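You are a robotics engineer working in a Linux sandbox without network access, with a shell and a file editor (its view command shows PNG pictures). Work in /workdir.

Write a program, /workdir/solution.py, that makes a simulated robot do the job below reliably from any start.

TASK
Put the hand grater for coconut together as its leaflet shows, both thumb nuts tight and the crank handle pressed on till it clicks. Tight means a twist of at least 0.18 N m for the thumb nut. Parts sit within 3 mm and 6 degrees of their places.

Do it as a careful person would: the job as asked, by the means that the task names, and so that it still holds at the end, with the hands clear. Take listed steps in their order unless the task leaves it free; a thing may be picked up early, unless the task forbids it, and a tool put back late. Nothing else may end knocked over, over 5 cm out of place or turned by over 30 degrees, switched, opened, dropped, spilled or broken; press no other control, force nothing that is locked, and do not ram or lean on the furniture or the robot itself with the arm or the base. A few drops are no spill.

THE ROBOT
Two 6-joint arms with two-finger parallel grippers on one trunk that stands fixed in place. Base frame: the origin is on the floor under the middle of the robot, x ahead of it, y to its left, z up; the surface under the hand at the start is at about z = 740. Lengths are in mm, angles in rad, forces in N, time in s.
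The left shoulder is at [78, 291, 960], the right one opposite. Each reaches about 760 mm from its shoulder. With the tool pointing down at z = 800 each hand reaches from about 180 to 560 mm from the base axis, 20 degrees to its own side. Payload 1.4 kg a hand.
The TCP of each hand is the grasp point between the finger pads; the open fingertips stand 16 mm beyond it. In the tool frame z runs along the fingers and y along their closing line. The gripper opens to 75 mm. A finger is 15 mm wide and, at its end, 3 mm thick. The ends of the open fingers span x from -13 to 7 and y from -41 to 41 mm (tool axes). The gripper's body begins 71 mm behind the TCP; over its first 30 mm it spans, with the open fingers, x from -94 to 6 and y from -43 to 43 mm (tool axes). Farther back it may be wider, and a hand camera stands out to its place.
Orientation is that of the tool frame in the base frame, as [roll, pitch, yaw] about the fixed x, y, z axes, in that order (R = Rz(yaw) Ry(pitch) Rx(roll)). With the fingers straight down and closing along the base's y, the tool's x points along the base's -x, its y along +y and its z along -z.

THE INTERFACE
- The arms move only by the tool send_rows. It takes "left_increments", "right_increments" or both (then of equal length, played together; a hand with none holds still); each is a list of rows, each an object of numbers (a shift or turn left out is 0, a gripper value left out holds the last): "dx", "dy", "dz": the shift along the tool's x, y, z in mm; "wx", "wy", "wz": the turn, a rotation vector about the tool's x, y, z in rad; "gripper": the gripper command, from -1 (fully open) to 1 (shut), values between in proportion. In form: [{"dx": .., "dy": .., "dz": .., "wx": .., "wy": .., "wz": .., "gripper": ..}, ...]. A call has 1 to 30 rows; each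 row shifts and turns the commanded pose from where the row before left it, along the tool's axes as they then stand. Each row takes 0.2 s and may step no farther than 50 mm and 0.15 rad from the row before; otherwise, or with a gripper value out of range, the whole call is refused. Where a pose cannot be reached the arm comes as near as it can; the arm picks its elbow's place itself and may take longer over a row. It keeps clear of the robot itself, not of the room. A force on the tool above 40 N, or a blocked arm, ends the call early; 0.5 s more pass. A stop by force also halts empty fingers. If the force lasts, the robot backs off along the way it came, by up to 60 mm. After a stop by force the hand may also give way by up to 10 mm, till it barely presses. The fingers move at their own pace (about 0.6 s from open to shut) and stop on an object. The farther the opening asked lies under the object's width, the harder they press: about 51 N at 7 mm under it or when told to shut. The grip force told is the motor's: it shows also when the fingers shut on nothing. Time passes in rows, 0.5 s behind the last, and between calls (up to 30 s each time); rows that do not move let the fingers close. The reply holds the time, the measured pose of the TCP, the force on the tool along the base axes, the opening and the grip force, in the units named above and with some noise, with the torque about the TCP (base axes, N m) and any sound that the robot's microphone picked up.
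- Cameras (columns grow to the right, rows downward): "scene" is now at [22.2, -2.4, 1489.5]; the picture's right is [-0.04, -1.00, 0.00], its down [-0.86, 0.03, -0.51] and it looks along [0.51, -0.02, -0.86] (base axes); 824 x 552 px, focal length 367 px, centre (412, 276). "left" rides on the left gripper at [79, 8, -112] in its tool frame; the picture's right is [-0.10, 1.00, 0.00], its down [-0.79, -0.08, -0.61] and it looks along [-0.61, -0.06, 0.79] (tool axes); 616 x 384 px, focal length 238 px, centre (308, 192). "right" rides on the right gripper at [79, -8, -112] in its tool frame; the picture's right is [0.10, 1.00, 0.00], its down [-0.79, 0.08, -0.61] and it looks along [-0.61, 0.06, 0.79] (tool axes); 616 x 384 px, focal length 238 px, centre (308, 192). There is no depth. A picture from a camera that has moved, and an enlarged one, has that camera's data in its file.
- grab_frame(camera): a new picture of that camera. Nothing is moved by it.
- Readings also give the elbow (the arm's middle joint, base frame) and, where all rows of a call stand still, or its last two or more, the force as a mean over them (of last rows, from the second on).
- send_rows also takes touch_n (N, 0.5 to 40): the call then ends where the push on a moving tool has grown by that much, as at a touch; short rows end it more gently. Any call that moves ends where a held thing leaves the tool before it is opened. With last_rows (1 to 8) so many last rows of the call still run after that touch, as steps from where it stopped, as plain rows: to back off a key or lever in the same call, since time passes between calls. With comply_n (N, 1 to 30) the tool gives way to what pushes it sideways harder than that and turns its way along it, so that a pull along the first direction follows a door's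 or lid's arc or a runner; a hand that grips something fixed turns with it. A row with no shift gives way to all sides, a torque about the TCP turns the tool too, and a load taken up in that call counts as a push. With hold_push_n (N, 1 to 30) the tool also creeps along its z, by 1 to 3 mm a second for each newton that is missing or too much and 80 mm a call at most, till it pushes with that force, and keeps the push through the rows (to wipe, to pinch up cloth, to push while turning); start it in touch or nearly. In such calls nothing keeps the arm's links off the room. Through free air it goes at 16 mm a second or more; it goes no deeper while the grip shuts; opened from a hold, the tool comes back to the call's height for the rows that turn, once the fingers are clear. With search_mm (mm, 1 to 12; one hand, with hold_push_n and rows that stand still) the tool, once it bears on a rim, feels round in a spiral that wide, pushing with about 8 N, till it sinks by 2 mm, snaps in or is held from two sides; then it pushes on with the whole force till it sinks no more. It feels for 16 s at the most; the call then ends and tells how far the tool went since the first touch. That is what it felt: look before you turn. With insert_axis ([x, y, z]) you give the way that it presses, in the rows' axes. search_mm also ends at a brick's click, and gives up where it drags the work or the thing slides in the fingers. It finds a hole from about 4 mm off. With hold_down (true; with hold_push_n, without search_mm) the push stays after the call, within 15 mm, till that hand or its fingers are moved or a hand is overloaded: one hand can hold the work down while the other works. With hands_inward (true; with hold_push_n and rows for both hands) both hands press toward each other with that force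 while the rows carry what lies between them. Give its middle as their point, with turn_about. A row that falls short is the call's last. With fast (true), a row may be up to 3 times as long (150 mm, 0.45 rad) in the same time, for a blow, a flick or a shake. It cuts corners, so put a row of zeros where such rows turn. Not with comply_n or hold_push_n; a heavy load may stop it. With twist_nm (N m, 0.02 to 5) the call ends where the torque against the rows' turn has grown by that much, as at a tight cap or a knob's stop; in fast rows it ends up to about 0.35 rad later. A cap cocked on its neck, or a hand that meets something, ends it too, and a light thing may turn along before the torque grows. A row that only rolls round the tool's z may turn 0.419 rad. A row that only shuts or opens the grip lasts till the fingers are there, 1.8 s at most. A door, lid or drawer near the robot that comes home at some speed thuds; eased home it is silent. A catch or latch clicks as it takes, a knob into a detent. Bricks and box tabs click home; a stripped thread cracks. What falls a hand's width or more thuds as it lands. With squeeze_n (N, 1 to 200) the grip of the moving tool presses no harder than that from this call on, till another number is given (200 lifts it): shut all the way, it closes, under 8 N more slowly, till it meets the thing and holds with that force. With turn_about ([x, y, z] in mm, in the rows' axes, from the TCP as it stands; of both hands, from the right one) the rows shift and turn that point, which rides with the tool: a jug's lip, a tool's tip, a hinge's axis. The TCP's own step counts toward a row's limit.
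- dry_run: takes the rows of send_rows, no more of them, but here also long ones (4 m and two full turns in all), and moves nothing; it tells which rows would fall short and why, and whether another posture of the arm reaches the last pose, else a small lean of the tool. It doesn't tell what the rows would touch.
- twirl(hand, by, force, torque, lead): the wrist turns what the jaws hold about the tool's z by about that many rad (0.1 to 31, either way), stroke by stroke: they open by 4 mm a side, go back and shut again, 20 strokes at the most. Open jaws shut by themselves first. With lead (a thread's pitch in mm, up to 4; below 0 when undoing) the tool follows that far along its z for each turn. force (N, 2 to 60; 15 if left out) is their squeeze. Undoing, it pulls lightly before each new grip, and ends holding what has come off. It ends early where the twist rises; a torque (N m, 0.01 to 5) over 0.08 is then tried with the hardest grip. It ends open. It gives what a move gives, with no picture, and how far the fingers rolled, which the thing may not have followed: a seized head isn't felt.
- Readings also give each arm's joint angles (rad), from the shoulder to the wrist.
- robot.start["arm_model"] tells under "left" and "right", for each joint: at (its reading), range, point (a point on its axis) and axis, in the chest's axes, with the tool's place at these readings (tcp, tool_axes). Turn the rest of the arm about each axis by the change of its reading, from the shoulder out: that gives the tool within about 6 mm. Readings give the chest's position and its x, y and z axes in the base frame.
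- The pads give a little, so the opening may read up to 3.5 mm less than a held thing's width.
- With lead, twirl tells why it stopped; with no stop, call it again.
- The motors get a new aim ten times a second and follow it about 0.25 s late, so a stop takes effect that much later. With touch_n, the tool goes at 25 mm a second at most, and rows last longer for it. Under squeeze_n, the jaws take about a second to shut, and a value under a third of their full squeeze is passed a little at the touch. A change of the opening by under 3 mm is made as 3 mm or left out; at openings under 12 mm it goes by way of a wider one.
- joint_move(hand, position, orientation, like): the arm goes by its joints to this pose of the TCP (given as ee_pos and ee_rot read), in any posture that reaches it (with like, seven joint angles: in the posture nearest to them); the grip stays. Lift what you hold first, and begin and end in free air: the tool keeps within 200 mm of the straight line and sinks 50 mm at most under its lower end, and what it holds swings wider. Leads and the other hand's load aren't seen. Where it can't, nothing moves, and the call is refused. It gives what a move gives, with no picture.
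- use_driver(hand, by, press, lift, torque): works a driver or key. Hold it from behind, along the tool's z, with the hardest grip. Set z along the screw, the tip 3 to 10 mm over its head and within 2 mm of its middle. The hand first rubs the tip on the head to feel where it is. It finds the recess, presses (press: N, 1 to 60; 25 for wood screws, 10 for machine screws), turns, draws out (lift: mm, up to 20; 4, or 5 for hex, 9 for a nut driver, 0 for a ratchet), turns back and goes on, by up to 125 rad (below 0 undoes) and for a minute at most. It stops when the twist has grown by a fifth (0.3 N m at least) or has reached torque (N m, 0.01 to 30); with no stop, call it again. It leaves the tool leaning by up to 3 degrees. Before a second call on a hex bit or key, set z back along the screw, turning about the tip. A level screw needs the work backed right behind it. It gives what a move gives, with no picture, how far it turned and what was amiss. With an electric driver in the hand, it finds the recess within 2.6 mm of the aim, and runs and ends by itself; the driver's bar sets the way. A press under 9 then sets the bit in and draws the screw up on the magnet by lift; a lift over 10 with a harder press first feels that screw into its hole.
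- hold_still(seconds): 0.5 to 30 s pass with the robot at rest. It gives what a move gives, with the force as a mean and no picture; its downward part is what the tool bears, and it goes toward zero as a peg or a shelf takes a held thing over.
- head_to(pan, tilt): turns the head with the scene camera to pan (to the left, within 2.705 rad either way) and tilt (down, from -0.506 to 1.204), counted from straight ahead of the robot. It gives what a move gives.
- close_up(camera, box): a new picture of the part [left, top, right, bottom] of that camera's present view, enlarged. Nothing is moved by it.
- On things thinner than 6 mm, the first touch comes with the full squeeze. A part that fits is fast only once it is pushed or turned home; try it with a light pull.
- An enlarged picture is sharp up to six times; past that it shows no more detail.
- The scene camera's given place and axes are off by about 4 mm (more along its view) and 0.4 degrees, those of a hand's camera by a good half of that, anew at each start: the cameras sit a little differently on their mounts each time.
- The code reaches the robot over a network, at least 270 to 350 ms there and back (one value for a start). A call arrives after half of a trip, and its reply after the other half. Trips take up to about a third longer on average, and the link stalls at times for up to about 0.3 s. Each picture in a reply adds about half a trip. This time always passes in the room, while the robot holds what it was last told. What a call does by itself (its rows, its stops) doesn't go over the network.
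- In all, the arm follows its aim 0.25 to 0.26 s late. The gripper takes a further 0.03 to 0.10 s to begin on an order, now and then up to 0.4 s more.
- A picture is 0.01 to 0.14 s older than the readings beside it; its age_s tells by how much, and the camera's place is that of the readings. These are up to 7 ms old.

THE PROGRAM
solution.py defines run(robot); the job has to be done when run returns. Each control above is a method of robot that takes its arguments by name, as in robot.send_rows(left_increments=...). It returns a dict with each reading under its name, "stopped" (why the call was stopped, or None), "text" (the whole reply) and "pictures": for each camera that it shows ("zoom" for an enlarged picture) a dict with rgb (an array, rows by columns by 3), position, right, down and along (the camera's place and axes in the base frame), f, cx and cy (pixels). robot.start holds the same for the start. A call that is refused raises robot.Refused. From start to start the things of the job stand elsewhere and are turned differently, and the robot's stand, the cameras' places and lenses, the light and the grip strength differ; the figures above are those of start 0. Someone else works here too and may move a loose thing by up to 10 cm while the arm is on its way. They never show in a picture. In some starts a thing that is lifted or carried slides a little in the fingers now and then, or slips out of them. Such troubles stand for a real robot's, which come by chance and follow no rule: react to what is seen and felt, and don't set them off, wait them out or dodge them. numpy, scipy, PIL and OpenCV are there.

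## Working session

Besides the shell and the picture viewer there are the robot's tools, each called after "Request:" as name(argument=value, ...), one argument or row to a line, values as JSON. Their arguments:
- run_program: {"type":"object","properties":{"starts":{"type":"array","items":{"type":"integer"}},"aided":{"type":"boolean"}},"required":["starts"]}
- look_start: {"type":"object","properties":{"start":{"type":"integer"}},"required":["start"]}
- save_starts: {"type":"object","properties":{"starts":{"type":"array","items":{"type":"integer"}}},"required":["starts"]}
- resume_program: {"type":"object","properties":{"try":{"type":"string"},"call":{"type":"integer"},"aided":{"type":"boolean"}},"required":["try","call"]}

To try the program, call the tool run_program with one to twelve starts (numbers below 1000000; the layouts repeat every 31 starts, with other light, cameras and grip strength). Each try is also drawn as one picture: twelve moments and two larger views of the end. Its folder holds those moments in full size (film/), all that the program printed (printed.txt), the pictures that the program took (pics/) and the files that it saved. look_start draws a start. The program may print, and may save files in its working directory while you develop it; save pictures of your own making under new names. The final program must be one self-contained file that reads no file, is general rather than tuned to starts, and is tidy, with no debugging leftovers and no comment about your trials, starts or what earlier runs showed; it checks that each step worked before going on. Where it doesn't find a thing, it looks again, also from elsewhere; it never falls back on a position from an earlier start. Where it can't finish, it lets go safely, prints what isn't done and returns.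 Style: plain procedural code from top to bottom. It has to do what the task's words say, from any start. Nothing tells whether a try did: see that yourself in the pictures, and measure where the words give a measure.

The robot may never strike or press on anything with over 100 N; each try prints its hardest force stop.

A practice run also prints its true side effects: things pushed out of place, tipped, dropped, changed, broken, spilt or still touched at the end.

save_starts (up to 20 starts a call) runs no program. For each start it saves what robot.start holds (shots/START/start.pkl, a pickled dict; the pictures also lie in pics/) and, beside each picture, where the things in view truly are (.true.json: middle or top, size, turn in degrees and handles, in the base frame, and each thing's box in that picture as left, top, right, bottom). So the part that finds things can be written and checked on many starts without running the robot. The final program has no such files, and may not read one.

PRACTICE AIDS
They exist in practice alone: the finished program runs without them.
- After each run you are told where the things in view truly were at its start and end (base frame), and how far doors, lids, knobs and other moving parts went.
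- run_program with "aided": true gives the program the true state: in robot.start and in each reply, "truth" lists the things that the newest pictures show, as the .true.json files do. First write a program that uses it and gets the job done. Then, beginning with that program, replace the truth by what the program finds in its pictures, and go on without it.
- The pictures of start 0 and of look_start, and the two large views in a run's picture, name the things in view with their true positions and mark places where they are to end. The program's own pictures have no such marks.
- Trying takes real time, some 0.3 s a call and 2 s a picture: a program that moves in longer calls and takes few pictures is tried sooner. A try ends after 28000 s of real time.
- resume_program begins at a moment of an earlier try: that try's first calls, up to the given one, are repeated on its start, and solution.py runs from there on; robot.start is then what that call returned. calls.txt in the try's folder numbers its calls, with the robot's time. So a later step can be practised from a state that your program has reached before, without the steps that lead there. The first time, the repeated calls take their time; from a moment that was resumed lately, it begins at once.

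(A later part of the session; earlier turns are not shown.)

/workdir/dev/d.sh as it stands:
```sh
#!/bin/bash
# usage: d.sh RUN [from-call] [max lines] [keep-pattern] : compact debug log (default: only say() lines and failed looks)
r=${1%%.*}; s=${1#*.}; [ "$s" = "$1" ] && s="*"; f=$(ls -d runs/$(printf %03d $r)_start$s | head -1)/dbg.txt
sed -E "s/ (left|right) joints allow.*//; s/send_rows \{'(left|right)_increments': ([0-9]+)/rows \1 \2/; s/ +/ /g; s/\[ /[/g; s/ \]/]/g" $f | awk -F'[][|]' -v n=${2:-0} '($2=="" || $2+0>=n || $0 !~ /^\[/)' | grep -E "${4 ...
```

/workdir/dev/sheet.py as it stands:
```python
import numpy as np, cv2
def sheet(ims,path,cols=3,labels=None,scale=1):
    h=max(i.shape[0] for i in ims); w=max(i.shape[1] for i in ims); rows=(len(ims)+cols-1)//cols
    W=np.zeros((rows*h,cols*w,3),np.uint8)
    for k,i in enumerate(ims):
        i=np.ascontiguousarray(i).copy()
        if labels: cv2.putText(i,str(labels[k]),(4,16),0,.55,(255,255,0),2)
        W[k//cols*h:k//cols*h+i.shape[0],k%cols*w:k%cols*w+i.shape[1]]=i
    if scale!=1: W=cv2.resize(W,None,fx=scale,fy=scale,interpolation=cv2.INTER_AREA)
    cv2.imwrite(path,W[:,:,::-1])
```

```bash
cd /workdir; cat src/m8_steps.py src/m9_run.py dev/full.py dev/exp.py dev/tools.py
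```

```text
# ---------------------------------------------------------------- the catch pan

def pan_goals():
    """The gripper is too wide for the walls, so the pan is set down short, if need be with its far end raised."""
    goals = [goal_on('frame', S @ pose((0, -72, 22.5), (pitch * DEG, 0, 0)) @ pose((0, 72 - short, 0)) @ turn,
                     S[:3, :3] @ (0, -45, 120), pitch / 25 + short / 100)
             for S in HALF_TURNS for turn in HALF_TURNS for short in (30, 36, 44, 53) for pitch in (0, 8, 15)]
    others = obstacles(['pan', 'frame'])
    return [goal for goal in goals if room_for(SHAPES['pan'], goal.T, others) > 3]


def nudge_plan():
    """A hand and a pose, on the pan, in which shut fingers press on its floor between the frame's walls."""
    things, best = obstacles(['pan']), None
    ends = [where('pan'), where('frame') @ pan_home()]
    for y in (0, 15, -15, 30, -30):
        for tip in grips_at((0, y, 0), (1, 0, 0), 0, 0, tilts=range(-45, 46, 5), beyond=16, cost=abs(y) / 60):
            tip.T = shifted(tip.T, UP * (3 - apply(tip.T, gripper_shape(0).corners)[:, 2].min()))
            for hand in HANDS:
                cost = tip.cost + strain(hand, [S @ T for S in ends for T in (tip.T, backed(tip.T, 50))])
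                if cost < (best.cost if best else np.inf):
                    cost += sum(crowding([shifted(S @ tip.T, UP * 8), backed(S @ tip.T, 50)], 0, things + [(SHAPES['pan'], S)])
                                for S in ends)
                    if cost < (best.cost if best else np.inf):
                        best = Bag(hand=hand, T=tip.T, cost=cost)
    return best


def pan_home():
    return pose((0, 0, 18)) @ HALF_TURNS[int(relative('pan')[0, 0] < 0)]


def note_pan(shift, mm, ridge):
    """Note the pan anew, shifted on the frame: with one end on the ridge at that side (1 or -1), or flat (0)."""
    T = inv(where('frame')) @ shifted(where('pan'), shift)
    y = ridge * max(ridge * T[1, 3], 2.5) if ridge else np.clip(T[1, 3], -2, 2)
    tilt = 4.5 / (132 - min(abs(y), 60)) * ridge
    T = pose((T[0, 3], y, 18 + 65 * abs(tilt)), (tilt, 0, 0)) @ pose(w=(0, 0, np.arctan2(T[1, 0], T[0, 0])))
    note('pan', 'frame', T, spread((min(mm, 2.5), mm if ridge else 1.5, .2), (.003, .003, .025)))


def pan_ridge():
    """The side at which the pan is seen to lie on a ridge, or 0."""
    lean = relative('pan')[1, 2]
    return -np.sign(lean) * (abs(lean) > .55 * DEG)


def nudge_pan(force=3.5):
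    """Press on the pan's floor, draw the pan off the ridge and up to the other one, then to the middle."""
    plan, home = nudge_plan(), goal_on('frame', pan_home(), UP)
    if not plan:
        raise Trouble('no hand reaches into the pan')
    hand = plan.hand
    say('nudge', hand, plan.cost, untwist(plan.T))
    park(other(hand))

    def tip():
        return where('frame') @ shifted(home.pose, miss('pan', home)[0]) @ plan.T

    def way_home():
        return where('frame')[:3, :3] @ (miss('pan', home)[0] * (-1, -1, 0))

    approach(hand, backed(tip(), 50), 0)
    must_see(hand, 'pan', 'frame')
    ease_in_air(hand, shifted(tip(), UP * 8), step=15.)
    must_see(hand, 'pan', 'frame')
    ease(hand, tip(), -UP * force, step=5.)
    look(hand, 'pan', 'frame')
    turned, friction = tool(hand)[:3, :3].T, 2.
    for _ in range(12):
        way, ridge, before = way_home(), pan_ridge(), tool(hand)[:3, 3]
        say('pan', rel('pan'), 'friction', friction, 'tip', (inv(where('pan')) @ tool(hand))[:3, 3])
        if norm(way) < 1. and not ridge:
            break
        last = ridge and norm(way) < 22
        step = way - where('frame')[:3, 1] * ridge * 9 if last else way * min(1, 25 / norm(way), 1 - 8 * abs(ridge) / norm(way))
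        ease(hand, axes(*turned, before + step), unit(step) * friction - UP * force, step=5.)
        moved = (tool(hand)[:3, 3] - before) * (1, 1, 0)
        note_pan(moved, 1 + .3 * norm(moved), 0 if last else ridge)
        look(hand, 'pan', 'frame')
        if not last:
            friction = np.clip(friction + np.clip(.25 * (step - way + way_home()) @ unit(step), -.6, .6), 0, 4)
    here = axes(*turned, tool(hand)[:3, 3])
    ease(hand, here, shake=.7)
    slide(hand, shifted(here, UP * 20), step=8.)
    note_pan(0, 1.5, pan_ridge())
    must_see(hand, 'pan', 'frame')
    say('pan', rel('pan'))
    slide(hand, backed(tip(), 50))


def pan_is_home():
    off, turned = miss('pan', goal_on('frame', pan_home(), UP))
    return norm(off[:2]) < 2.2 and abs(turned[2]) < 4 * DEG and not pan_ridge()


def fit_pan(_):
    if now.parts['pan'].on != 'frame':
        plan = fetch('pan', pan_goals)
        put_in(plan.hand, plan.goal, 1.2, 1., near=2.5)
        let_go(plan.hand, 'frame')
        note_pan(0, 2.5, np.sign(relative('pan')[1, 3]))
        must_see(plan.hand, 'pan', 'frame')
    nudge_pan()
    if not pan_is_home():
        raise Trouble('the pan is not in the middle')


# ---------------------------------------------------------------- blocks, roller, hopper and pusher

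def seat(name, goals, mm, deg):
    """Put a part in from above, let it go and see that it stays there."""
    plan = fetch(name, goals)
    put_in(plan.hand, plan.goal, mm, deg)
    let_go(plan.hand, 'frame')
    must_see(plan.hand, name, 'frame')
    off, turned = miss(name, plan.goal)
    say('seated', name, off, turned / DEG)
    if abs(off[2]) > 2.:
        raise Trouble(f'the {name} is not down in its place')


def free_sides(kind):
    """The ends of the frame that still lack a block, or a nut, as half turns."""
    taken = [np.sign(relative(n)[0, 3]) for n, part in now.parts.items() if kind_of(n) == kind and part.on == 'frame']
    return [S for S in HALF_TURNS if np.sign(S[0, 0]) not in taken]


def block_goals():
    return [goal_on('frame', S @ pose((60, 0, 82)) @ turn, UP * 68) for S in free_sides('block') for turn in HALF_TURNS]


def roller_goals():
    """The long end goes to a side at which the crank can be pressed on."""
    goals = []
    for S in HALF_TURNS:
        cost = min(crank_cost(S), 20)
        goals += [goal_on('frame', S @ pose((0, 0, 100)) @ turn, UP * 62, cost) for turn in spins((1, 0, 0), 15)]
    return [goal for goal in goals if goal.cost < min(g.cost for g in goals) + 3]


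def hopper_goals():
    return [goal_on('frame', S @ pose((0, 0, 128)), UP * 40) for S in HALF_TURNS]


def pusher_goals():
    return [goal_on('hopper', S @ pose((0, 0, 4)), UP * 66) for S in HALF_TURNS]


# ---------------------------------------------------------------- the thumb nuts

NUT_LOOSE, NUT_TIGHT, PITCH = 137., 130.4, 1.


def nut_goals():
    return [goal_on('frame', S @ pose((60, 55, NUT_LOOSE)) @ turn, UP * 30) for S in free_sides('nut') for turn in spins(UP, 15)]


def stroke_plan(stud, things):
    """The hand, the grip and the arc of angles with which a nut at the pose stud is turned fastest, or None."""
    best, angles = None, np.arange(0, 720, 5)
    turns = stud @ np.array(spins(UP, 5))
    for tilt in range(-70, 31, 10):
        grip = grips_at((0, 0, 22.5), (0, 1, 0), 26.8, 42, tilts=[tilt], beyond=7)[0]
        T, clear = turns @ grip.T, {}
        for hand in HANDS:
            good = strain(hand, [T, shifted(T, UP * 8), backed(T, 25)]) < .95
            if best and good.sum() * 5 <= best.worth:
                continue
            for k in np.flatnonzero(good):
                if k not in clear:
                    clear[k] = hand_room(T[k], grip.opening, things) > 3
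                good[k] = clear[k]
            run = 0
            for angle, fine in zip(angles, np.tile(good, 2)):
                run = run + 5 if fine else 0
                worth = min(run - 5, 150) * (1 - abs(tilt) / 250)
                if worth > (best.worth if best else 15):
                    best = Bag(hand=hand, grip=grip, first=angle, last=angle - min(run - 5, 150), worth=worth)
    return best


def tighten(name):
    """Turn a nut down its stud stroke by stroke, till it is seen to be seated and withstands a firm twist."""
    place = relative(name)[:3, 3]
    place = np.array([60 * np.sign(place[0]), 55 * np.sign(place[0]), np.clip(place[2], NUT_TIGHT, NUT_LOOSE)])
    note(name, 'frame', pose(place), spread((.5, .5, 1.5), .005))
    plan = stroke_plan(where('frame') @ pose((*place[:2], NUT_TIGHT)), obstacles([name]))
    if not plan:
        raise Trouble(f'no hand can turn the {name}')
    say('STROKES', plan.hand, plan.first, plan.last, untwist(plan.grip.T))
    hand = plan.hand

    def at(angle):
        return where('frame') @ pose(relative(name)[:3, 3], UP * angle * DEG) @ plan.grip.T

    def arc(start, end, step, push=None):
        count = int(abs(end - start) / step) + 2
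        return [now.order[hand]] + [order_for(hand, at(angle), push) for angle in np.linspace(start, end, count)[1:29]]

    park(other(hand))
    approach(hand, backed(at(plan.first), 25), plan.grip.opening)
    must_see(hand, name, 'frame')
    turned, unseen, resisted, stuck = 0., np.inf, False, 0
    while turned < 12 * 360 and stuck < 5:
        if unseen > 280 or resisted:
            ease_in_air(hand, at(plan.first), step=12.)
            doubt_more('frame', flat_spread(where('frame'), 1.5, .015))
            must_see(hand, name, 'frame')
            unseen = 0
        final = resisted and relative(name)[2, 3] < NUT_TIGHT + 3
        if final:
            resisted = play(hand, arc(plan.first, max(plan.last, plan.first - 55), 2.), 0, 'torque', twist_nm=.4, squeeze_n=35)
        else:
            stroke = arc(plan.first, plan.last, 8., -UP * 1.5 * (relative(name)[2, 3] > NUT_LOOSE - 1.5))
            resisted = play(hand, stroke, 0, 'torque', twist_nm=.25, squeeze_n=20)
        if abs(opening_of(hand) - plan.grip.width) > 4:
            raise Trouble(f'the fingers did not close well on the {name}')
        R = where('frame')[:3, :3].T @ tool(hand)[:3, :3] @ plan.grip.T[:3, :3].T
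        by = (plan.first - np.arctan2(R[1, 0], R[0, 0]) / DEG + 30) % 360 - 30
        if resisted: say('stroke', round(turned), round(by), final, resisted, rel(name)[2], now.reply[hand + '_torque'])
        if final and resisted:
            set_grip(hand, plan.grip.opening)
            return slide(hand, backed(tool(hand), 25), step=10.)
        turned, unseen, stuck = turned + by, unseen + by, stuck + 1 if by < 10 else 0
        now.parts[name].pose[2, 3] -= min(PITCH * by / 360, relative(name)[2, 3] - NUT_TIGHT)
        doubt_more(name, spread((0, 0, by / 150), 0))
        play(hand, arc(plan.first - by, plan.first, 8.), plan.grip.opening)
    raise Trouble(f'the {name} does not get tight')


def fit_nut(name):
    if now.parts[name].on != 'frame':
        plan = fetch(name, nut_goals)
        put_in(plan.hand, plan.goal, .8, 1.5, pushes=(1, 2, 3), near=2.5)
        let_go(plan.hand, 'frame')
    tighten(name)


# ---------------------------------------------------------------- the crank

def crank_side():
    return HALF_TURNS[int(relative('roller')[0, 0] < 0)]


def crank_zone(S):
    return footprint(Bag(corners=box(70, 175, -75, 75, 0, 1).corners), where('frame') @ S)


def pusher_in_way(S):
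    return (crank_zone(S) & footprint(SHAPES['pusher'], where('pusher'))).any()


def crank_goals(S=None):
    """The crank slides freely up to here; S is the half turn that leads to the roller's long end."""
    S = crank_side() if S is None else S
    goals = [goal_on('frame', S @ pose((88, 0, 100)) @ turn, S[:3, :3] @ (40, 0, 0), (1 - turn[2, 2]) / 3, push=25.)
             for turn in spins((1, 0, 0), 15)]
    return [goal for goal in goals if min(room_for(SHAPES['crank'], shifted(goal.T, goal.above * k), []) for k in (0, 1)) > 4]


def crank_cost(S):
    """What it will cost to press the crank on at that end of the frame."""
    goals, grips = crank_goals(S), GRIPS['crank']
    things = [(SHAPES['frame'], where('frame')), (SHAPES['hopper'], where('frame') @ pose((0, 0, 128)))]
    costs = put_costs(grips, goals, HANDS).min(0)
    for k, g in zip(*np.unravel_index(np.argsort(costs, axis=None)[:40], costs.shape)):
        cost = costs[k, g] + crowding(put_poses(goals[k], grips[g]), grips[g].width + 10, things)
        if cost < np.inf:
            return cost + (0 if choose('crank', goals) else 1) + pusher_in_way(S)
    return np.inf


def press_home(hand, goal):
    """Press the held crank on in short pushes, each firmer than the last, till it clicks."""
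    now.heard = ''
    for force in (22, 23.5, 25, 27, 29):
        rest, firm, peak = [order_for(hand, aim(hand, goal), toward(goal) * f) for f in (2, 16, force)]
        rise = paced([now.order[hand], firm], 20.) + [firm] + paced([firm, peak], 20.) + [peak] * 2
        play(hand, rise + paced([peak, rest], 30.), ends_by='blocked')
        say('pressed', force, now.heard)
        if 'snap' in now.heard or 'click' in now.heard:
            return
        doubt_more('frame', flat_spread(where('frame'), 3, .01))
        doubt_more('crank', grip_spread(relative('crank'), 1, .02))
        must_see(hand, 'crank', 'frame')
    raise Trouble('the crank does not click')


def fit_crank(_):
    if pusher_in_way(crank_side()):
        move_aside('pusher', crank_zone(crank_side()))
    plan = fetch('crank', crank_goals)
    put_in(plan.hand, plan.goal, 1., 1., pushes=(3, 6), near=2.5)
    press_home(plan.hand, plan.goal)
    doubt_more('frame', flat_spread(where('frame'), 2, .01))
    look(plan.hand, 'crank', 'frame')
    let_go(plan.hand, 'frame')
# ---------------------------------------------------------------- after a trouble

def draw_back(hand):
    """Bring a hand out of wherever it is. A part that it has lost is noted as lost."""
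    name = held_by(hand)
    if name:
        call('hold_still', seconds=.8)
        doubt_more(name, grip_spread(relative(name), 3, .08))
        if opening_of(hand) < now.grip[hand].width - 5 or not (look(hand, name) or opening_of(hand) > 5):
            note(name, 'table', where(name), spread(1, .01))
            now.lost.add(name)
        else:
            now.lost.discard(name)
    if hand in now.way_back:
        if not held_by(hand):
            slide(hand, tool(hand))
            set_grip(hand, opening_of(hand) + 14)
        slide(hand, now.way_back.pop(hand), step=12.)


def find_again(name):
    """Look for a lost part from high up: first where it was, then all around."""
    near = where(name)[:3, 3]
    for hand, T in sorted(viewpoints(), key=lambda place: -seen_well(*place, near) + norm(place[1][:3, 3] - near) / 1000)[:2]:
        look_from(hand, T)
        if look(hand, name):
            return
    if name == 'frame':
        raise Trouble('the frame cannot be found')
    del now.parts[name]
    survey(near=near)


def recover():
    for hand in HANDS:
        draw_back(hand)
    while now.lost:
        find_again(now.lost.pop())


def persist(step, name):
    """Do a step; after a trouble, learn anew how things stand and try again."""
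    for tries in range(6):
        try:
            if tries:
                recover()
            return step(name)
        except Trouble as why:
            print(f'{name}: {why}')
            say('TROUBLE', name, why)
    raise Trouble(f'the {name} could not be fitted')


def finish():
    """Set down what is still held, and take the hands away."""
    for hand in HANDS:
        try:
            draw_back(hand)
            if held_by(hand):
                plan = set_down_plan(held_by(hand), spots(held_by(hand)))
                if plan:
                    put_down(hand, plan.goal)
            park(hand)
        except Trouble as why:
            print(why)


# ---------------------------------------------------------------- the job

def find_parts(_):
    first = [(hand, viewpoint(hand, *place)) for hand in HANDS for place in ((25, 0, 0), (30, 1, 95), (25, 1, -95), (-20, 1, 0))]
    map_table(survey(first))


STEPS = [('parts', find_parts),
         ('pan', fit_pan),
         ('block 1', lambda name: seat(name, block_goals, .8, 1.)),
         ('block 2', lambda name: seat(name, block_goals, .8, 1.)),
         ('roller', lambda name: seat(name, roller_goals, .8, 1.)),
         ('hopper', lambda name: seat(name, hopper_goals, .8, .5)),
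         ('nut 1', fit_nut),
         ('nut 2', fit_nut),
         ('crank', fit_crank),
         ('pusher', lambda name: seat(name, pusher_goals, .8, 1.))]


def run(robot):
    begin(robot)
    to_do = list(STEPS)
    try:
        while to_do:
            name, step = to_do[0]
            persist(step, name)
            say('DONE', name)
            to_do.pop(0)
    except Trouble as why:
        print(why)
    finish()
    print('Not done: ' + ', '.join(name for name, _ in to_do) if to_do else 'The grater is put together.')
run0=run; persist0=persist; recover0=recover
def persist(step,name):
    persist0(step,name); checkpoint(name); tell_truth()
def run(robot):
    DEV.aided=False
    guarded(run0,robot)
import sys,traceback; sys.path.insert(0,'/workdir/dev')
import lib; lib.load(globals()); wrap_dev()
def guarded(f,robot):
    try: f(robot)
    except Exception: say(traceback.format_exc()); print(traceback.format_exc()[-90:])
    finally: pickle.dump(DEV.log,open('log.pkl','wb'))
def show(p): say('PLAN',p.hand,f'cost {p.cost:.2f}','grip',untwist(p.grip.T),'goal',untwist(p.goal.pose))
import pickle,json,time,os
from sheet import sheet
np.set_printoptions(precision=2,suppress=True,linewidth=200)
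TRUE_NAMES={'grater frame':'frame','catch pan':'pan','bearing block':'block','pinned roller':'roller','feed hopper':'hopper','wooden pusher':'pusher','crank handle':'crank','thumb nut':'nut'}
def truth_poses(things):
    out={};cnt={}
    for t in things:
        k=TRUE_NAMES.get(t['name'])
        if not k or 'centre' not in t: continue
        n=k
        if k in('block','nut'): cnt[k]=cnt.get(k,0)+1; n=f'{k} {cnt[k]}'
        x,y,z=t['centre']; a=t['yaw']*DEG
        if k=='roller': T=pose((x,y,763),(0,0,a+np.pi/2))@pose((-15,0,0))
        elif k=='crank': T=pose((x,y,753.5),(0,0,a-np.pi/2))@pose(w=(88*DEG,0,0))@pose((-34.5,0,27))
        else: T=pose((x,y,740),(0,0,a))
        out[n]=T
    return out
def overlay(view,names=None,scale=1,poses=None):
    im=cv2.resize(view.rgb,None,fx=scale,fy=scale,interpolation=cv2.INTER_CUBIC).copy()
    for n in names or now.parts:
        T=poses[n] if poses else inv(camera(view.hand))@where(n)
        p=edge_points(view,SHAPES[kind_of(n)],T,covers_in(view,n),spacing=3/scale)
        for x,y in (p.u+.5)*scale-.5: im[int(round(y)),int(round(x))]=(0,255,255)
    return im

def say(*a):
    open('dbg.txt','a').write(f"[{DEV.n}|{now.reply.get('time',0) if hasattr(now,'reply') else 0:.0f}] "+' '.join(str(x) for x in a)+'\n')
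DEV=Bag(n=0,log=[],views=0,aided=True)
def brief(r,h):
    return f"pos {np.array(r[h+'_ee_pos'])} F {np.array(r[h+'_ft_force'])} M {np.array(r[h+'_torque'])} w {r[h+'_gripper_width']} g {r[h+'_grasp_force']}"
def wrap_dev():
    g=globals(); call0=g['call']; look0=g['look']
    def call_(name,**a):
        try: r=call0(name,**a)
        except Trouble as e: say('REFUSED',e); raise
        finally: DEV.n+=1
        hs=[h for h in HANDS if h+'_increments' in a or a.get('hand')==h]
        if name not in('grab_frame','close_up'):
            extra=[l for l in r['text'].split('\n') if not any(l.startswith(k) for k in ('left_','right_','time','chest','head'))]
            say(name,{k:(len(v) if k.endswith('increments') else v) for k,v in a.items()},*[brief(r,h) for h in hs if h+'_ee_pos' in r],'STOP '+r['stopped'] if r.get('stopped') else '',*extra)
        if r.get('truth') and DEV.aided and hasattr(now,'ground'): ground_from_truth(r['truth'],True)
        DEV.log.append(dict(n=DEV.n,name=name,args=a,reply={k:v for k,v in r.items() if k!='pictures'}))
        return r
    def look_(hand,*names,**k):
        C0=tool(hand); t=time.time(); ok=look0(hand,*names,**k); d=gap(C0,tool(hand))
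        say(f'look {hand} {names} ok={bool(ok)} f={now.view.f:.0f} {time.time()-t:.1f}s corr {d[0]:.1f}mm {d[1]/DEG:.2f}deg',*[f"{n[:3]}{n[-1] if ' ' in n else ''} {f.count}/{f.quality*100:.0f}/{f.painted*100:.0f}/{f.surprise:.1f}"+('' if f.good else '!') for n,f in now.fits.items() if f])
        keep_view(now.view)
        return ok
    g['call']=call_; g['look']=look_
def keep_view(v):
    os.makedirs('ov',exist_ok=True); cv2.imwrite(f'ov/{DEV.n:04d}.jpg',overlay(v)[...,::-1],[1,90])
    pickle.dump(dict(hand=v.hand,rgb=v.rgb,f=v.f,centre=v.centre,read=now.read[v.hand],opening=opening_of(v.hand),C=camera(v.hand),mount=mount(v.hand),parts={n:(p.on,where(n)) for n,p in now.parts.items()},
        good={n:bool(f and f.good) for n,f in getattr(now,'fits',{}).items()}),open(f'ov/{DEV.n:04d}.pkl','wb'))
def checkpoint(tag=''):
    d={k:v for k,v in vars(now).items() if k not in('robot','view','fits','reply')}
    d['parts']={n:{k:v for k,v in vars(p).items() if k!='shape'} for n,p in now.parts.items()}
    d['reply']={k:v for k,v in now.reply.items() if k not in('pictures',)}
    pickle.dump((d,DEV.n),open(f'ck{DEV.n}.pkl','wb')); say('CHECKPOINT',DEV.n,tag)
def restore(robot,path):
    d,DEV.n=pickle.load(open(path,'rb')); vars(now).update(d); now.robot=robot
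    now.parts={n:Bag(shape=SHAPES[kind_of(n)],**p) for n,p in d['parts'].items()}
    if 'left_ee_pos' in robot.start: now.reply=robot.start; now.read={h:read_pose(robot.start,h) for h in HANDS}
def from_truth(things):
    for n,T in truth_poses(things).items(): note(n,'table',T,flat_spread(T,1,.015) if n not in('crank','roller') else spread(2,.05))
def rel(n,on='frame'):
    d=untwist(inv(where(on))@where(n)); return np.r_[d[:3],d[3:]/DEG]
def err(h,T):
    S=tool(h); return np.r_[S[:3,3]-T[:3,3],rotvec(S[:3,:3]@T[:3,:3].T)/DEG]

def ground_from_truth(things,keep=False):
    g=now.ground if keep else np.full(CELLS,TABLE); X,Y=np.meshgrid(*[CORNER[i]+CELL*(np.arange(CELLS[i])+.5) for i in (0,1)],indexing='ij')
    for t in things:
        if t['name'] in TRUE_NAMES or 'size' not in t or 'centre' not in t or t['foot_top_z'][0]<700: continue
        a=t['yaw']*DEG; dx,dy=X-t['centre'][0],Y-t['centre'][1]; u,v=dx*np.cos(a)+dy*np.sin(a),-dx*np.sin(a)+dy*np.cos(a)
        m=(np.abs(u)<t['size'][0]/2+10)&(np.abs(v)<t['size'][1]/2+10); g[m]=np.maximum(g[m],t['foot_top_z'][1])
    now.ground=g
    if not keep: crude_table()
def aided_begin(robot):
    begin(robot); things=robot.start['truth']; from_truth(things); ground_from_truth(things)
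def tell_truth():
    for e in DEV.log[::-1]:
        if e['reply'].get('truth'):
            th=e['reply']['truth']; F=[t for t in th if t['name']=='grater frame']
            if not F: continue
            F=F[0]; S=inv(pose((*F['centre'][:2],740),(0,0,F['yaw']*DEG)))
            say('TRUTH frame',F['centre'],F['yaw'],*[f"| {TRUE_NAMES[t['name']]} {apply(S,t['centre'])} y{t['yaw']-F['yaw']:.0f} t{t['tilt']}" for t in th if t['name'] in TRUE_NAMES and 'centre' in t and t is not F and norm(apply(S,t['centre'])[:2])<150 and t['centre'][2]>768]); return
def crude_table():
    now.table=np.zeros(CELLS,np.uint8); P=np.concatenate([apply(where(n),p.shape.corners) for n,p in now.parts.items()]+[[[240,-700,0],[700,-700,0]]])
    cv2.fillConvexPoly(now.table,cv2.convexHull(np.int32((P[:,1::-1]-CORNER[::-1])/CELL)),1); now.table=now.table>0
def level(T): return np.r_[T[:2, 3], np.arctan2(T[1, 0], T[0, 0])]
def truth_of(name,zmin=800):
    for e in DEV.log[::-1]:
        th=e['reply'].get('truth') or []
        for t in th:
            if t['name']==name and t['centre'][2]>zmin: return t['centre'],t['yaw'],t['tilt']
def sounds(): return [l for l in now.reply['text'].split('\n') if not any(l.startswith(k) for k in ('left_','right_','time','chest','head','left joints','right joints'))]
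```

```bash
cd /workdir; cat src/m6a_find.py; for s in 0 1 4; do echo == $s; dev/d.sh 33.$s 0 400 "CHECKPOINT|TROUBLE|PLAN|MOVE|seated" | tail -22; done
```

```text
# ---------------------------------------------------------------- finding parts in a picture

def outline(core, radius, step, turns, merit, rests):
    """How a kind is searched for: a disc that shows its paint, the steps, the merit of a find, and how it can lie."""
    return Bag(core=np.array(core, float), radius=radius, step=step, turns=turns, merit=merit, rests=rests)


OUTLINES = dict(
    frame=outline((0, 0, 18), 60, 10., range(0, 180, 6), .6, [(0, 0, 0)]),
    hopper=outline((0, 0, 3), 54, 6., range(0, 180, 6), .54, [(0, 0, 0)]),
    pan=outline((0, 0, 20), 36, 6., range(0, 180, 6), .61, [(0, 0, 0)]),
    roller=outline((0, 0, 0), 14, 4., range(0, 360, 6), .5, [(0, 0, 0)]),
    crank=outline((12, 0, 0), 6, 2.5, range(0, 360, 8), .62, [(88, 0, 0)]),
    block=outline((0, 0, 18), 9, 2.5, range(0, 180, 10), .54, [(0, 0, 0)]),
    nut=outline((0, 0, 18), 6, 2.5, [0], .58, [(0, 0, 0)]),
    pusher=outline((0, 0, 50), 20, 3.5, range(0, 180, 12), .59, [(0, 0, 0)]))
WOOD = PAINTS.index('wood')


def ring(radius, count=8):
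    t = np.arange(count) * 2 * np.pi / count
    return np.c_[np.cos(t), np.sin(t), np.zeros(count)] * radius


def resting(kind, turn):
    """The pose of a part that lies on the table, turned so, with its core over the origin."""
    T = pose(w=np.array(turn) * DEG)
    return shifted(T, apply(T, OUTLINES[kind].core) * (-1, -1, 0) + UP * (TABLE - apply(T, SHAPES[kind].corners)[:, 2].min()))


def masked(view, covers):
    """The pixels that these solids hide."""
    mask = np.zeros(view.rgb.shape[:2], np.uint8)
    for solids, T, _ in covers:
        for C in (apply(T, s.corners) for s in solids):
            if C[:, 2].min() > 1:
                cv2.fillConvexPoly(mask, cv2.convexHull(np.int32(project(view, C).clip(-9999, 9999))), 1)
    return mask > 0


def in_sight(view, unhidden, C):
    """Which of the points C (camera axes) show in a view, and their pixels."""
    u = project(view, C)
    return (C[..., 2] > 20) & (u > 0).all(-1) & (u < np.array(unhidden.shape[::-1]) - 1).all(-1) & pixels(unhidden[None], 0, u), u


def gripper_pixels(view):
    mask = masked(view, [view.gripper])
    mask[int(.7 * len(mask)):, int(.3 * mask.shape[1]):int(.74 * mask.shape[1])] = True
    return mask


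def unhidden(view):
    """The pixels that show neither the gripper nor a known part."""
    return ~morph(masked(view, covers_in(view)) | gripper_pixels(view), cv2.MORPH_DILATE, 3)


def sightings(view, kind, rest):
    """Poses on the table at which a wide view may show a part of that kind, with their scores, best first."""
    sort, body, T = OUTLINES[kind], SHAPES[kind], resting(kind, rest)
    back, free, paint = inv(camera(view.hand)), unhidden(view), PAINTS.index(body.solids[0].paint)
    core, reach = apply(T, sort.core), norm(apply(T, body.corners)[:, :2], axis=1).max()
    places = np.stack(np.meshgrid(np.arange(60, 820, sort.step), np.arange(-820, 820, sort.step), [0]), -1).reshape(-1, 3)
    C = apply(back, places + core)
    places = places[in_sight(view, free, C)[0] & (norm(C, axis=1) < 620)]
    promise = np.ones(len(places))
    for points, layer, least in ((core + ring(sort.radius), paint, .7), (UP * TABLE + ring(reach + 12, 16), WOOD, .3)):
        shows, u = in_sight(view, free, apply(back, places[:, None] + points))
        share = np.sum(shows & pixels(view.paints, layer, u), 1) / np.maximum(shows.sum(1), .6 * len(points))
        places, promise = places[share >= least], (promise * share)[share >= least]
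    busy = np.min([cv2.GaussianBlur(edges * free, (0, 0), 9) for edges in edge_maps(view)], 0)
    promise *= pixels(busy[None], 0, project(view, apply(back, places + core))) if paint == WOOD else 1
    scale = min(1, 620 / (sort.step * view.f))
    small = as_view(view.hand, dict(rgb=cv2.resize(view.rgb, None, fx=scale, fy=scale, interpolation=cv2.INTER_AREA),
                                    f=view.f * scale, cx=(view.centre[0] + .5) * scale, cy=(view.centre[1] + .5) * scale))
    found = []
    for _ in range(12 if paint == WOOD else 5):
        if not promise.any():
            break
        patch = norm(places - places[promise.argmax()], axis=1) < 40 + reach / 4
        P, promise = places[patch & (promise > 0)], promise * ~patch
        for angle in sort.turns:
            S = pose(w=UP * angle * DEG) @ T
            points = edge_points(small, body, back @ shifted(S, P.mean(0)), [], 2.)
            few = slice(None, None, 1 + len(points.u) // 70)
            if len(points.u) < 10:
                continue
            C = apply(back @ S, points.P[few]) + (P @ back[:3, :3].T)[:, None]
            shows, u = in_sight(view, free, C)
            n, side = points.n[few], np.round(np.arctan2(points.n[few, 1], points.n[few, 0]) * 8 / np.pi).astype(int) % 8
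            inside, outside = [pixels(view.paints, points.paint[few], u + k * n / scale) for k in (-2, 2.5)]
            score = pixels(edge_maps(small), side, project(small, C)) * (.4 + .6 * inside)
            score *= 1 - .6 * (outside & points.rim[few] & (points.paint[few] != WOOD))
            score = np.sum(score * shows, 1) / np.maximum(shows.sum(1), .8 * len(n))
            found += [Bag(T=shifted(S, P[k]), score=score[k]) for k in np.argsort(-score)[:2]]
    best = []
    for one in sorted(found, key=lambda one: -one.score):
        if len(best) < 6 and all(gap(one.T, b.T) @ np.array([1, 50]) > 25 for b in best):
            best.append(one)
    return best


def share_in_sight(view, name):
    """How much of a part's edges would show in a view if its own solids alone hid them."""
    body, T = now.parts[name].shape, inv(camera(view.hand)) @ where(name)
    C = apply(T, body.dots)
    shows, u = in_sight(view, np.ones(view.rgb.shape[:2], bool), C)
    for solids, S, _ in covers_in(view, name):
        shows &= ~hidden(solids, apply(inv(S), C), inv(S)[:3, 3], 0)
    return shows.mean()


def merit_of(view, name, fit):
    """How surely a fit shows that part: by its edges, its paint within them, and other paint around them."""
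    if not fit or not fit.good:
        return 0
    body, points = now.parts[name].shape, fit.points
    paint = body.solids[0].paint
    paints = {s.paint for s in body.solids} | ({'steel'} if paint == 'black' else set())
    within = masked(view, [(body.solids, fit.T, 0)])
    inner = morph(within, cv2.MORPH_ERODE, 3) & ~masked(view, [view.gripper])
    filled = view.paints[[PAINTS.index(p) for p in paints]].any(0)[inner].sum() / max(inner.sum(), 1)
    beside = (points.u + (3 + view.f / 200) * points.n)[points.rim]
    beside = beside[~pixels((within | masked(view, covers_in(view, name)))[None], 0, beside)]
    alike = pixels(view.paints, PAINTS.index(paint), beside) & ~pixels(view.paints, WOOD, beside)
    return fit.quality * filled * (1 - alike.sum() / max(len(beside), 1) * (.15 if paint in ('steel', 'red') else .8))


def try_sighting(view, name, T):
    """Note a part as it was sighted, along that line of sight, and measure it in an enlarged view."""
    sort = OUTLINES[kind_of(name)]
    note(name, 'table', T, flat_spread(T, 60, 1.5 / len(sort.turns) if len(sort.turns) > 1 else .01))
    sight = unit(apply(inv(T), camera(view.hand)[:3, 3]) - sort.core)
    A = (np.eye(3) - np.outer(sight, sight)) @ np.c_[np.eye(3), np.cross(sort.core, np.eye(3))] / (.5 * sort.step)
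    absorb(slope(lambda: inv(camera(view.hand)) @ where(name), [view.hand, name]), A.T @ A, np.zeros(6))
    fit = measure(view, name)
    return merit_of(view, name, fit) * (share_in_sight(view, name) > .8)


def spot(wide, name, rests):
    """Look for a part that is not noted yet: try its best sightings, the best also turned, and keep what fits best."""
    sort, before, best = OUTLINES[kind_of(name)], (now.x, now.P), None
    seen = sorted((one for rest in rests for one in sightings(wide, kind_of(name), rest)), key=lambda one: -one.score)
    poses = [one.T for one in seen[:2 + 2 * len(rests)] if one.score > max(.33, .8 * seen[0].score)]
    for T in poses + [None]:
        if T is None:
            if not best or len(sort.turns) == 1:
                break
            core = apply(best.part.pose, sort.core)
            T = shifted(pose(w=UP * sort.turns.stop / 2 * DEG) @ shifted(best.part.pose, -core), core)
        now.x, now.P = before[0].copy(), before[1].copy()
        merit = try_sighting(photo(wide.hand, apply(T, SHAPES[kind_of(name)].corners)), name, T)
        part = now.parts.pop(name)
        say('sighting', name, round(merit, 2), level(T))
        if merit > (best.merit if best else sort.merit):
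            best = Bag(merit=merit, state=(now.x, now.P), part=part)
    now.x, now.P = best.state if best else before
    if best:
        now.parts[name] = best.part
        now.unsure[name] = camera(wide.hand)[:3, 3]
    return bool(best)


def confirm(wide, name):
    """Look at a newly found part from a second place; it is forgotten if it is not there."""
    eye = camera(wide.hand)[:3, 3]
    if norm(eye - now.unsure[name]) > 60 and norm(eye - where(name)[:3, 3]) < 560 and share_in_sight(wide, name) > .85:
        view = photo(wide.hand, apply(where(name), now.parts[name].shape.corners))
        fit = measure(view, name, leeway(name))
        merit = merit_of(view, name, fit)
        say('confirm', name, round(merit, 2))
        del now.unsure[name]
        if merit < OUTLINES[kind_of(name)].merit - .1:
            del now.parts[name]


def missing():
    return sorted((name for name in NAMES if name not in now.parts), key=lambda name: list(OUTLINES).index(kind_of(name)))


def search(hand, tipped=False):
    """From where the hand is: tie its camera to the known parts, confirm the new ones and look for the missing ones."""
    look(hand)
    wide = now.view
    if not now.parts or any(fit and fit.good for name, fit in now.fits.items() if now.parts[name].on != hand):
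        for name in list(now.unsure):
            confirm(wide, name)
        in_vain = set()
        for name in missing():
            rests = OUTLINES[kind_of(name)].rests
            if kind_of(name) not in in_vain and not spot(wide, name, rests if tipped else rests[:1]):
                in_vain.add(kind_of(name))
    return wide


def hull(points):
    """The cells within the hull of points that are given in cells, column first."""
    return cv2.fillConvexPoly(np.zeros(CELLS, np.uint8), cv2.convexHull(np.int32(np.round(points))), 1) > 0


def morph(cells, how, size):
    return cv2.morphologyEx(np.uint8(cells), how, np.ones((size, size))) > 0


def map_table(views):
    """From the views of the survey: which cells are bare table, and how high other things may stand on the rest."""
    shown, bare = np.zeros(CELLS), np.zeros(CELLS)
    for view in views:
        steady = now.x[SLOT[view.hand]]
        back = inv(ARM_BASE[view.hand] @ twist(steady[12:18]) @ chain(view.joints + steady[:6]) @ mount(view.hand))
        parts = masked(view, [(part.shape.solids, back @ where(name), 0) for name, part in now.parts.items()])
        covered = morph(parts | gripper_pixels(view), cv2.MORPH_DILATE, 7)
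        plain = view.paints[WOOD] & (norm(np.gradient(view.image[..., 0]), axis=0) < .065)
        C = apply(back, CELL_MIDDLES)
        shows, u = in_sight(view, ~covered, C)
        shows &= norm(C, axis=-1) < 750
        shown += shows
        bare += shows & pixels(morph(plain | covered, cv2.MORPH_ERODE, 5)[None], 0, u)
    under = np.any([footprint(part.shape, where(name), 1) for name, part in now.parts.items()], 0)
    clear = under | (bare >= np.maximum(1, .35 * shown))
    corners = cv2.boxPoints(cv2.minAreaRect(np.argwhere(morph(clear, cv2.MORPH_OPEN, 6) | under)[:, ::-1].astype(np.int32)))
    across = unit(min(corners[1] - corners[0], corners[2] - corners[1], key=norm))
    across *= np.sign(across @ (corners.mean(0) + CORNER[::-1] / CELL))
    top = morph(hull(np.r_[corners, corners + 30 * across]), cv2.MORPH_ERODE, 3)
    clutter = morph(morph(top & ~clear, cv2.MORPH_CLOSE, 3) & ~under, cv2.MORPH_OPEN, 3)
    now.ground = TABLE + clutter * np.clip(1.5 * CELL * cv2.distanceTransform(np.uint8(clutter), cv2.DIST_L2, 5), 80, 200)
    between = hull(np.argwhere(under)[:, ::-1])
    beside = morph(between, cv2.MORPH_DILATE, 13) & morph(bare >= np.maximum(2, .7 * shown), cv2.MORPH_CLOSE, 3)
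    now.table = (between | beside) & ~clutter


# ---------------------------------------------------------------- surveying the table

def viewpoint(hand, inward, out, roll):
    """A pose high over the table: turned inward and rolled by these angles, and near (0) or far (1)."""
    side = 1 if hand == 'right' else -1
    return ARM_BASE[hand] @ chain([side * inward * DEG, .1 + .28 * out, 1.55 - .28 * out, 1.44, 0, side * roll * DEG])


def viewpoints():
    return [(hand, viewpoint(hand, inward, out, roll)) for hand in HANDS
            for inward in (-25, 0, 25, 50) for out in (0, 1) for roll in (-95, 0, 95)]


def look_from(hand, T):
    park(other(hand))
    travel(hand, T, None if held_by(hand) else 0)


def seen_well(hand, T, P):
    """How well the hand's camera would see points with the tool at T, from 0 to 1."""
    lens, C = now.lens[hand], apply(inv(T @ mount(hand)), P)
    u = np.abs(project(lens, C) - lens.centre * (1, .72)) / lens.centre
    behind_hand = (project(lens, C)[..., 1] > lens.centre[1] * (.72 + 1.6 * u[..., 0])) & (u[..., 0] < .5)
    return ((C[..., 2] > 20) & (u < (.88, .6)).all(-1) & ~behind_hand) * np.clip((600 - norm(C, axis=-1)) / 200, 0, 1)


def survey(first=(), near=None):
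    """Look from the given places, then from those that show most of what is still wanted, till all parts are sure."""
    places, views, first, seen, hand = viewpoints(), [], list(first), np.zeros(CELLS), None
    while first or missing() or now.unsure:
        if len(views) > 24:
            raise Trouble(f"the {' and '.join(missing() + list(now.unsure))} cannot be found")
        if first:
            hand, T = first.pop(0)
        else:
            known = np.array([where(name)[:3, 3] for name in now.parts] if near is None else [near]).reshape(-1, 3)
            off = norm(CELL_MIDDLES[:, :, None, :2] - known[:, :2], axis=-1).min(-1, initial=600)
            wanted = (np.exp(-(off / 150) ** 2) + .01) * .3 ** seen * bool(missing())

            def gain(place):
                sure = sum(seen_well(*place, where(name)[:3, 3]) for name, eye in now.unsure.items()
                           if norm((place[1] @ mount(place[0]))[:3, 3] - eye) > 80)
                return (np.sum(wanted * seen_well(*place, CELL_MIDDLES)) / (wanted.sum() + 1e-9) + sure / 3) * (1 if place[0] == hand else .8)

            hand, T = places.pop(int(np.argmax([gain(place) for place in places])))
        look_from(hand, T)
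        views.append(search(hand, tipped=near is not None))
        seen += seen_well(hand, T, CELL_MIDDLES)
        say('view', hand, 'missing', missing(), 'unsure', list(now.unsure))
    return views
== 0
[201|343] seated block 2 [0.23 -1.05 -0.51] [0.44 -0.03 1.45]
[201|343] CHECKPOINT 201 block 2
[201|343] PLAN roller right 1.3 [3.93 0. -0.52 3.11 0. -0.41] [0. 0. 100. 0. 0.41 3.11]
[230|402] seated roller [-1.11 -0.47 0.61] [-0.05 0.12 -0.15]
[230|402] CHECKPOINT 230 roller
[230|402] PLAN hopper left 1.87 [0. 1.53 34.71 1.82 1.82 -0.66] [0. 0. 128. 0. 0. 0.]
[236|416] TROUBLE hopper the left arm stopped: stopped in row 3 (left hand): the force on the tool passed its limit at 40 N (the readings are from after the stop); the commanded pose is now the measured one
[240|421] PLAN hopper left 2.42 [1.29 0. 34.47 2.85 0. -1.33] [0. 0. 128. 0. 0. 0.]
[277|486] seated hopper [1.12 -1.02 0.99] [0.57 0.03 -0.88]
[277|486] CHECKPOINT 277 hopper
[277|486] PLAN nut 1 right 1.33 [-1.22 1.22 20. 1.01 2.44 -0.27] [60. 55. 137. 0. 0. -0.26]
[289|511] TROUBLE nut 1 the right camera does not find the nut 1
[292|515] PLAN nut 1 right 1.37 [-0.78 0.78 21.5 1.01 2.44 -0.27] [60. 55. 137. 0. 0. -0.26]
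[292|515] TROUBLE nut 1 no free way for the right hand
[294|518] PLAN nut 1 right 1.37 [-0.78 0.78 21.5 1.01 2.44 -0.27] [60. 55. 137. 0. 0. -0.26]
[294|518] TROUBLE nut 1 no free way for the right hand
[296|520] PLAN nut 1 right 1.37 [-0.78 0.78 21.5 1.01 2.44 -0.27] [60. 55. 137. 0. 0. -0.26]
[296|520] TROUBLE nut 1 no free way for the right hand
[298|523] PLAN nut 1 right 1.37 [-0.78 0.78 21.5 1.01 2.44 -0.27] [60. 55. 137. 0. 0. -0.26]
[298|523] TROUBLE nut 1 no free way for the right hand
[300|526] PLAN nut 1 right 1.37 [-0.78 0.78 21.5 1.01 2.44 -0.27] [60. 55. 137. 0. 0. -0.26]
[300|526] TROUBLE nut 1 no free way for the right hand
== 1
[202|347] seated block 2 [-0.7 -0.96 -0.37] [0.58 0.1 -0.52]
[202|347] CHECKPOINT 202 block 2
[202|347] PLAN roller left 1.09 [0.07 0. -0.52 0. 2.88 0.] [0. 0. 100. 0. 0.41 3.11]
[213|374] TROUBLE roller the left arm stopped: stopped in row 3 (left hand): the held thing left the tool; the commanded pose is now the measured one
[229|410] PLAN roller right 1.42 [3.93 0. -0.52 3.11 0. -0.41] [0. 0. 100. 0. 0.41 3.11]
[257|459] seated roller [-1.61 -0.41 0.63] [-0.18 -0.12 -0.27]
[257|459] CHECKPOINT 257 roller
[257|459] PLAN hopper left 1.36 [-1.53 0. 34.71 0. 2.44 0.] [0. 0. 128. 0. 0. 3.14]
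[284|512] seated hopper [0.88 -0.59 0.92] [0.42 0.04 0.57]
[284|512] CHECKPOINT 284 hopper
[284|512] PLAN nut 1 right 1.38 [-1.5 0.87 20. 0.68 2.54 -0.18] [60. 55. 137. 0. 0. -0.26]
[287|523] TROUBLE nut 1 the right camera does not find the nut 1
[289|529] PLAN nut 1 right 1.38 [-1.5 0.87 20. 0.68 2.54 -0.18] [60. 55. 137. 0. 0. -0.26]
[291|535] TROUBLE nut 1 the right camera does not find the nut 1
[293|541] PLAN nut 1 right 1.38 [-1.5 0.87 20. 0.68 2.54 -0.18] [60. 55. 137. 0. 0. -0.26]
[295|548] TROUBLE nut 1 the right camera does not find the nut 1
[297|554] PLAN nut 1 right 1.38 [-1.5 0.87 20. 0.68 2.54 -0.18] [60. 55. 137. 0. 0. -0.26]
[299|560] TROUBLE nut 1 the right camera does not find the nut 1
[301|566] PLAN nut 1 right 1.38 [-1.5 0.87 20. 0.68 2.54 -0.18] [60. 55. 137. 0. 0. -0.26]
[303|572] TROUBLE nut 1 the right camera does not find the nut 1
[305|578] PLAN nut 1 right 1.38 [-1.5 0.87 20. 0.68 2.54 -0.18] [60. 55. 137. 0. 0. -0.26]
[307|584] TROUBLE nut 1 the right camera does not find the nut 1
== 4
[186|311] CHECKPOINT 186 block 2
[186|311] PLAN roller right 0.99 [3.93 0. -0.52 3.11 0. -0.41] [0. 0. 100. 0. 0.41 3.11]
[223|379] seated roller [-1.2 -0.07 1.] [0.22 -0.03 -0.12]
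[223|379] CHECKPOINT 223 roller
[223|379] MOVE hopper right 2.38 [-1.88 0. 35.32 0. 2.79 0.] [380. -40. 0.]
[227|388] TROUBLE hopper the right camera does not find the hopper
[245|425] MOVE hopper right 1.79 [-1.97 0. 35.65 0. 2.97 0.] [380. -40. 0.]
[266|459] PLAN hopper right 1.04 [0. -1.88 35.32 -2.03 2.03 0.36] [0. 0. 128. 0. 0. 3.14]
[292|505] seated hopper [0.31 1.28 0.85] [-0.35 -0.07 0.02]
[292|505] CHECKPOINT 292 hopper
[292|505] PLAN nut 1 right 0.74 [-1. -1.73 21. 1.57 -2.72 -0.] [60. 55. 137. 0. 0. -0.52]
[298|516] TROUBLE nut 1 the right camera does not find the nut 1
[303|523] PLAN nut 1 right 0.77 [-1.73 -1. 21. 0.81 -3.03 -0.] [60. 55. 137. 0. 0. 0.]
[307|528] TROUBLE nut 1 the right camera does not find the nut 1
[312|534] PLAN nut 1 right 0.77 [-0. -2. 21. 2.22 -2.22 -0.] [60. 55. 137. 0. 0. -1.05]
[318|543] TROUBLE nut 1 the right camera does not find the nut 1
[323|550] PLAN nut 1 right 0.77 [-2. 0. 21. 0. 3.14 0.] [60. 55. 137. 0. 0. 0.52]
[329|559] TROUBLE nut 1 the right camera does not find the nut 1
[334|565] PLAN nut 1 right 0.78 [-1.41 1.41 21. 1.2 2.9 0.] [60. 55. 137. 0. 0. 1.31]
[340|575] TROUBLE nut 1 the right camera does not find the nut 1
[345|582] PLAN nut 1 right 0.82 [-0.52 1.93 21. 1.91 2.49 0.] [60. 55. 137. 0. 0. 1.83]
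[351|592] TROUBLE nut 1 the right camera does not find the nut 1
```

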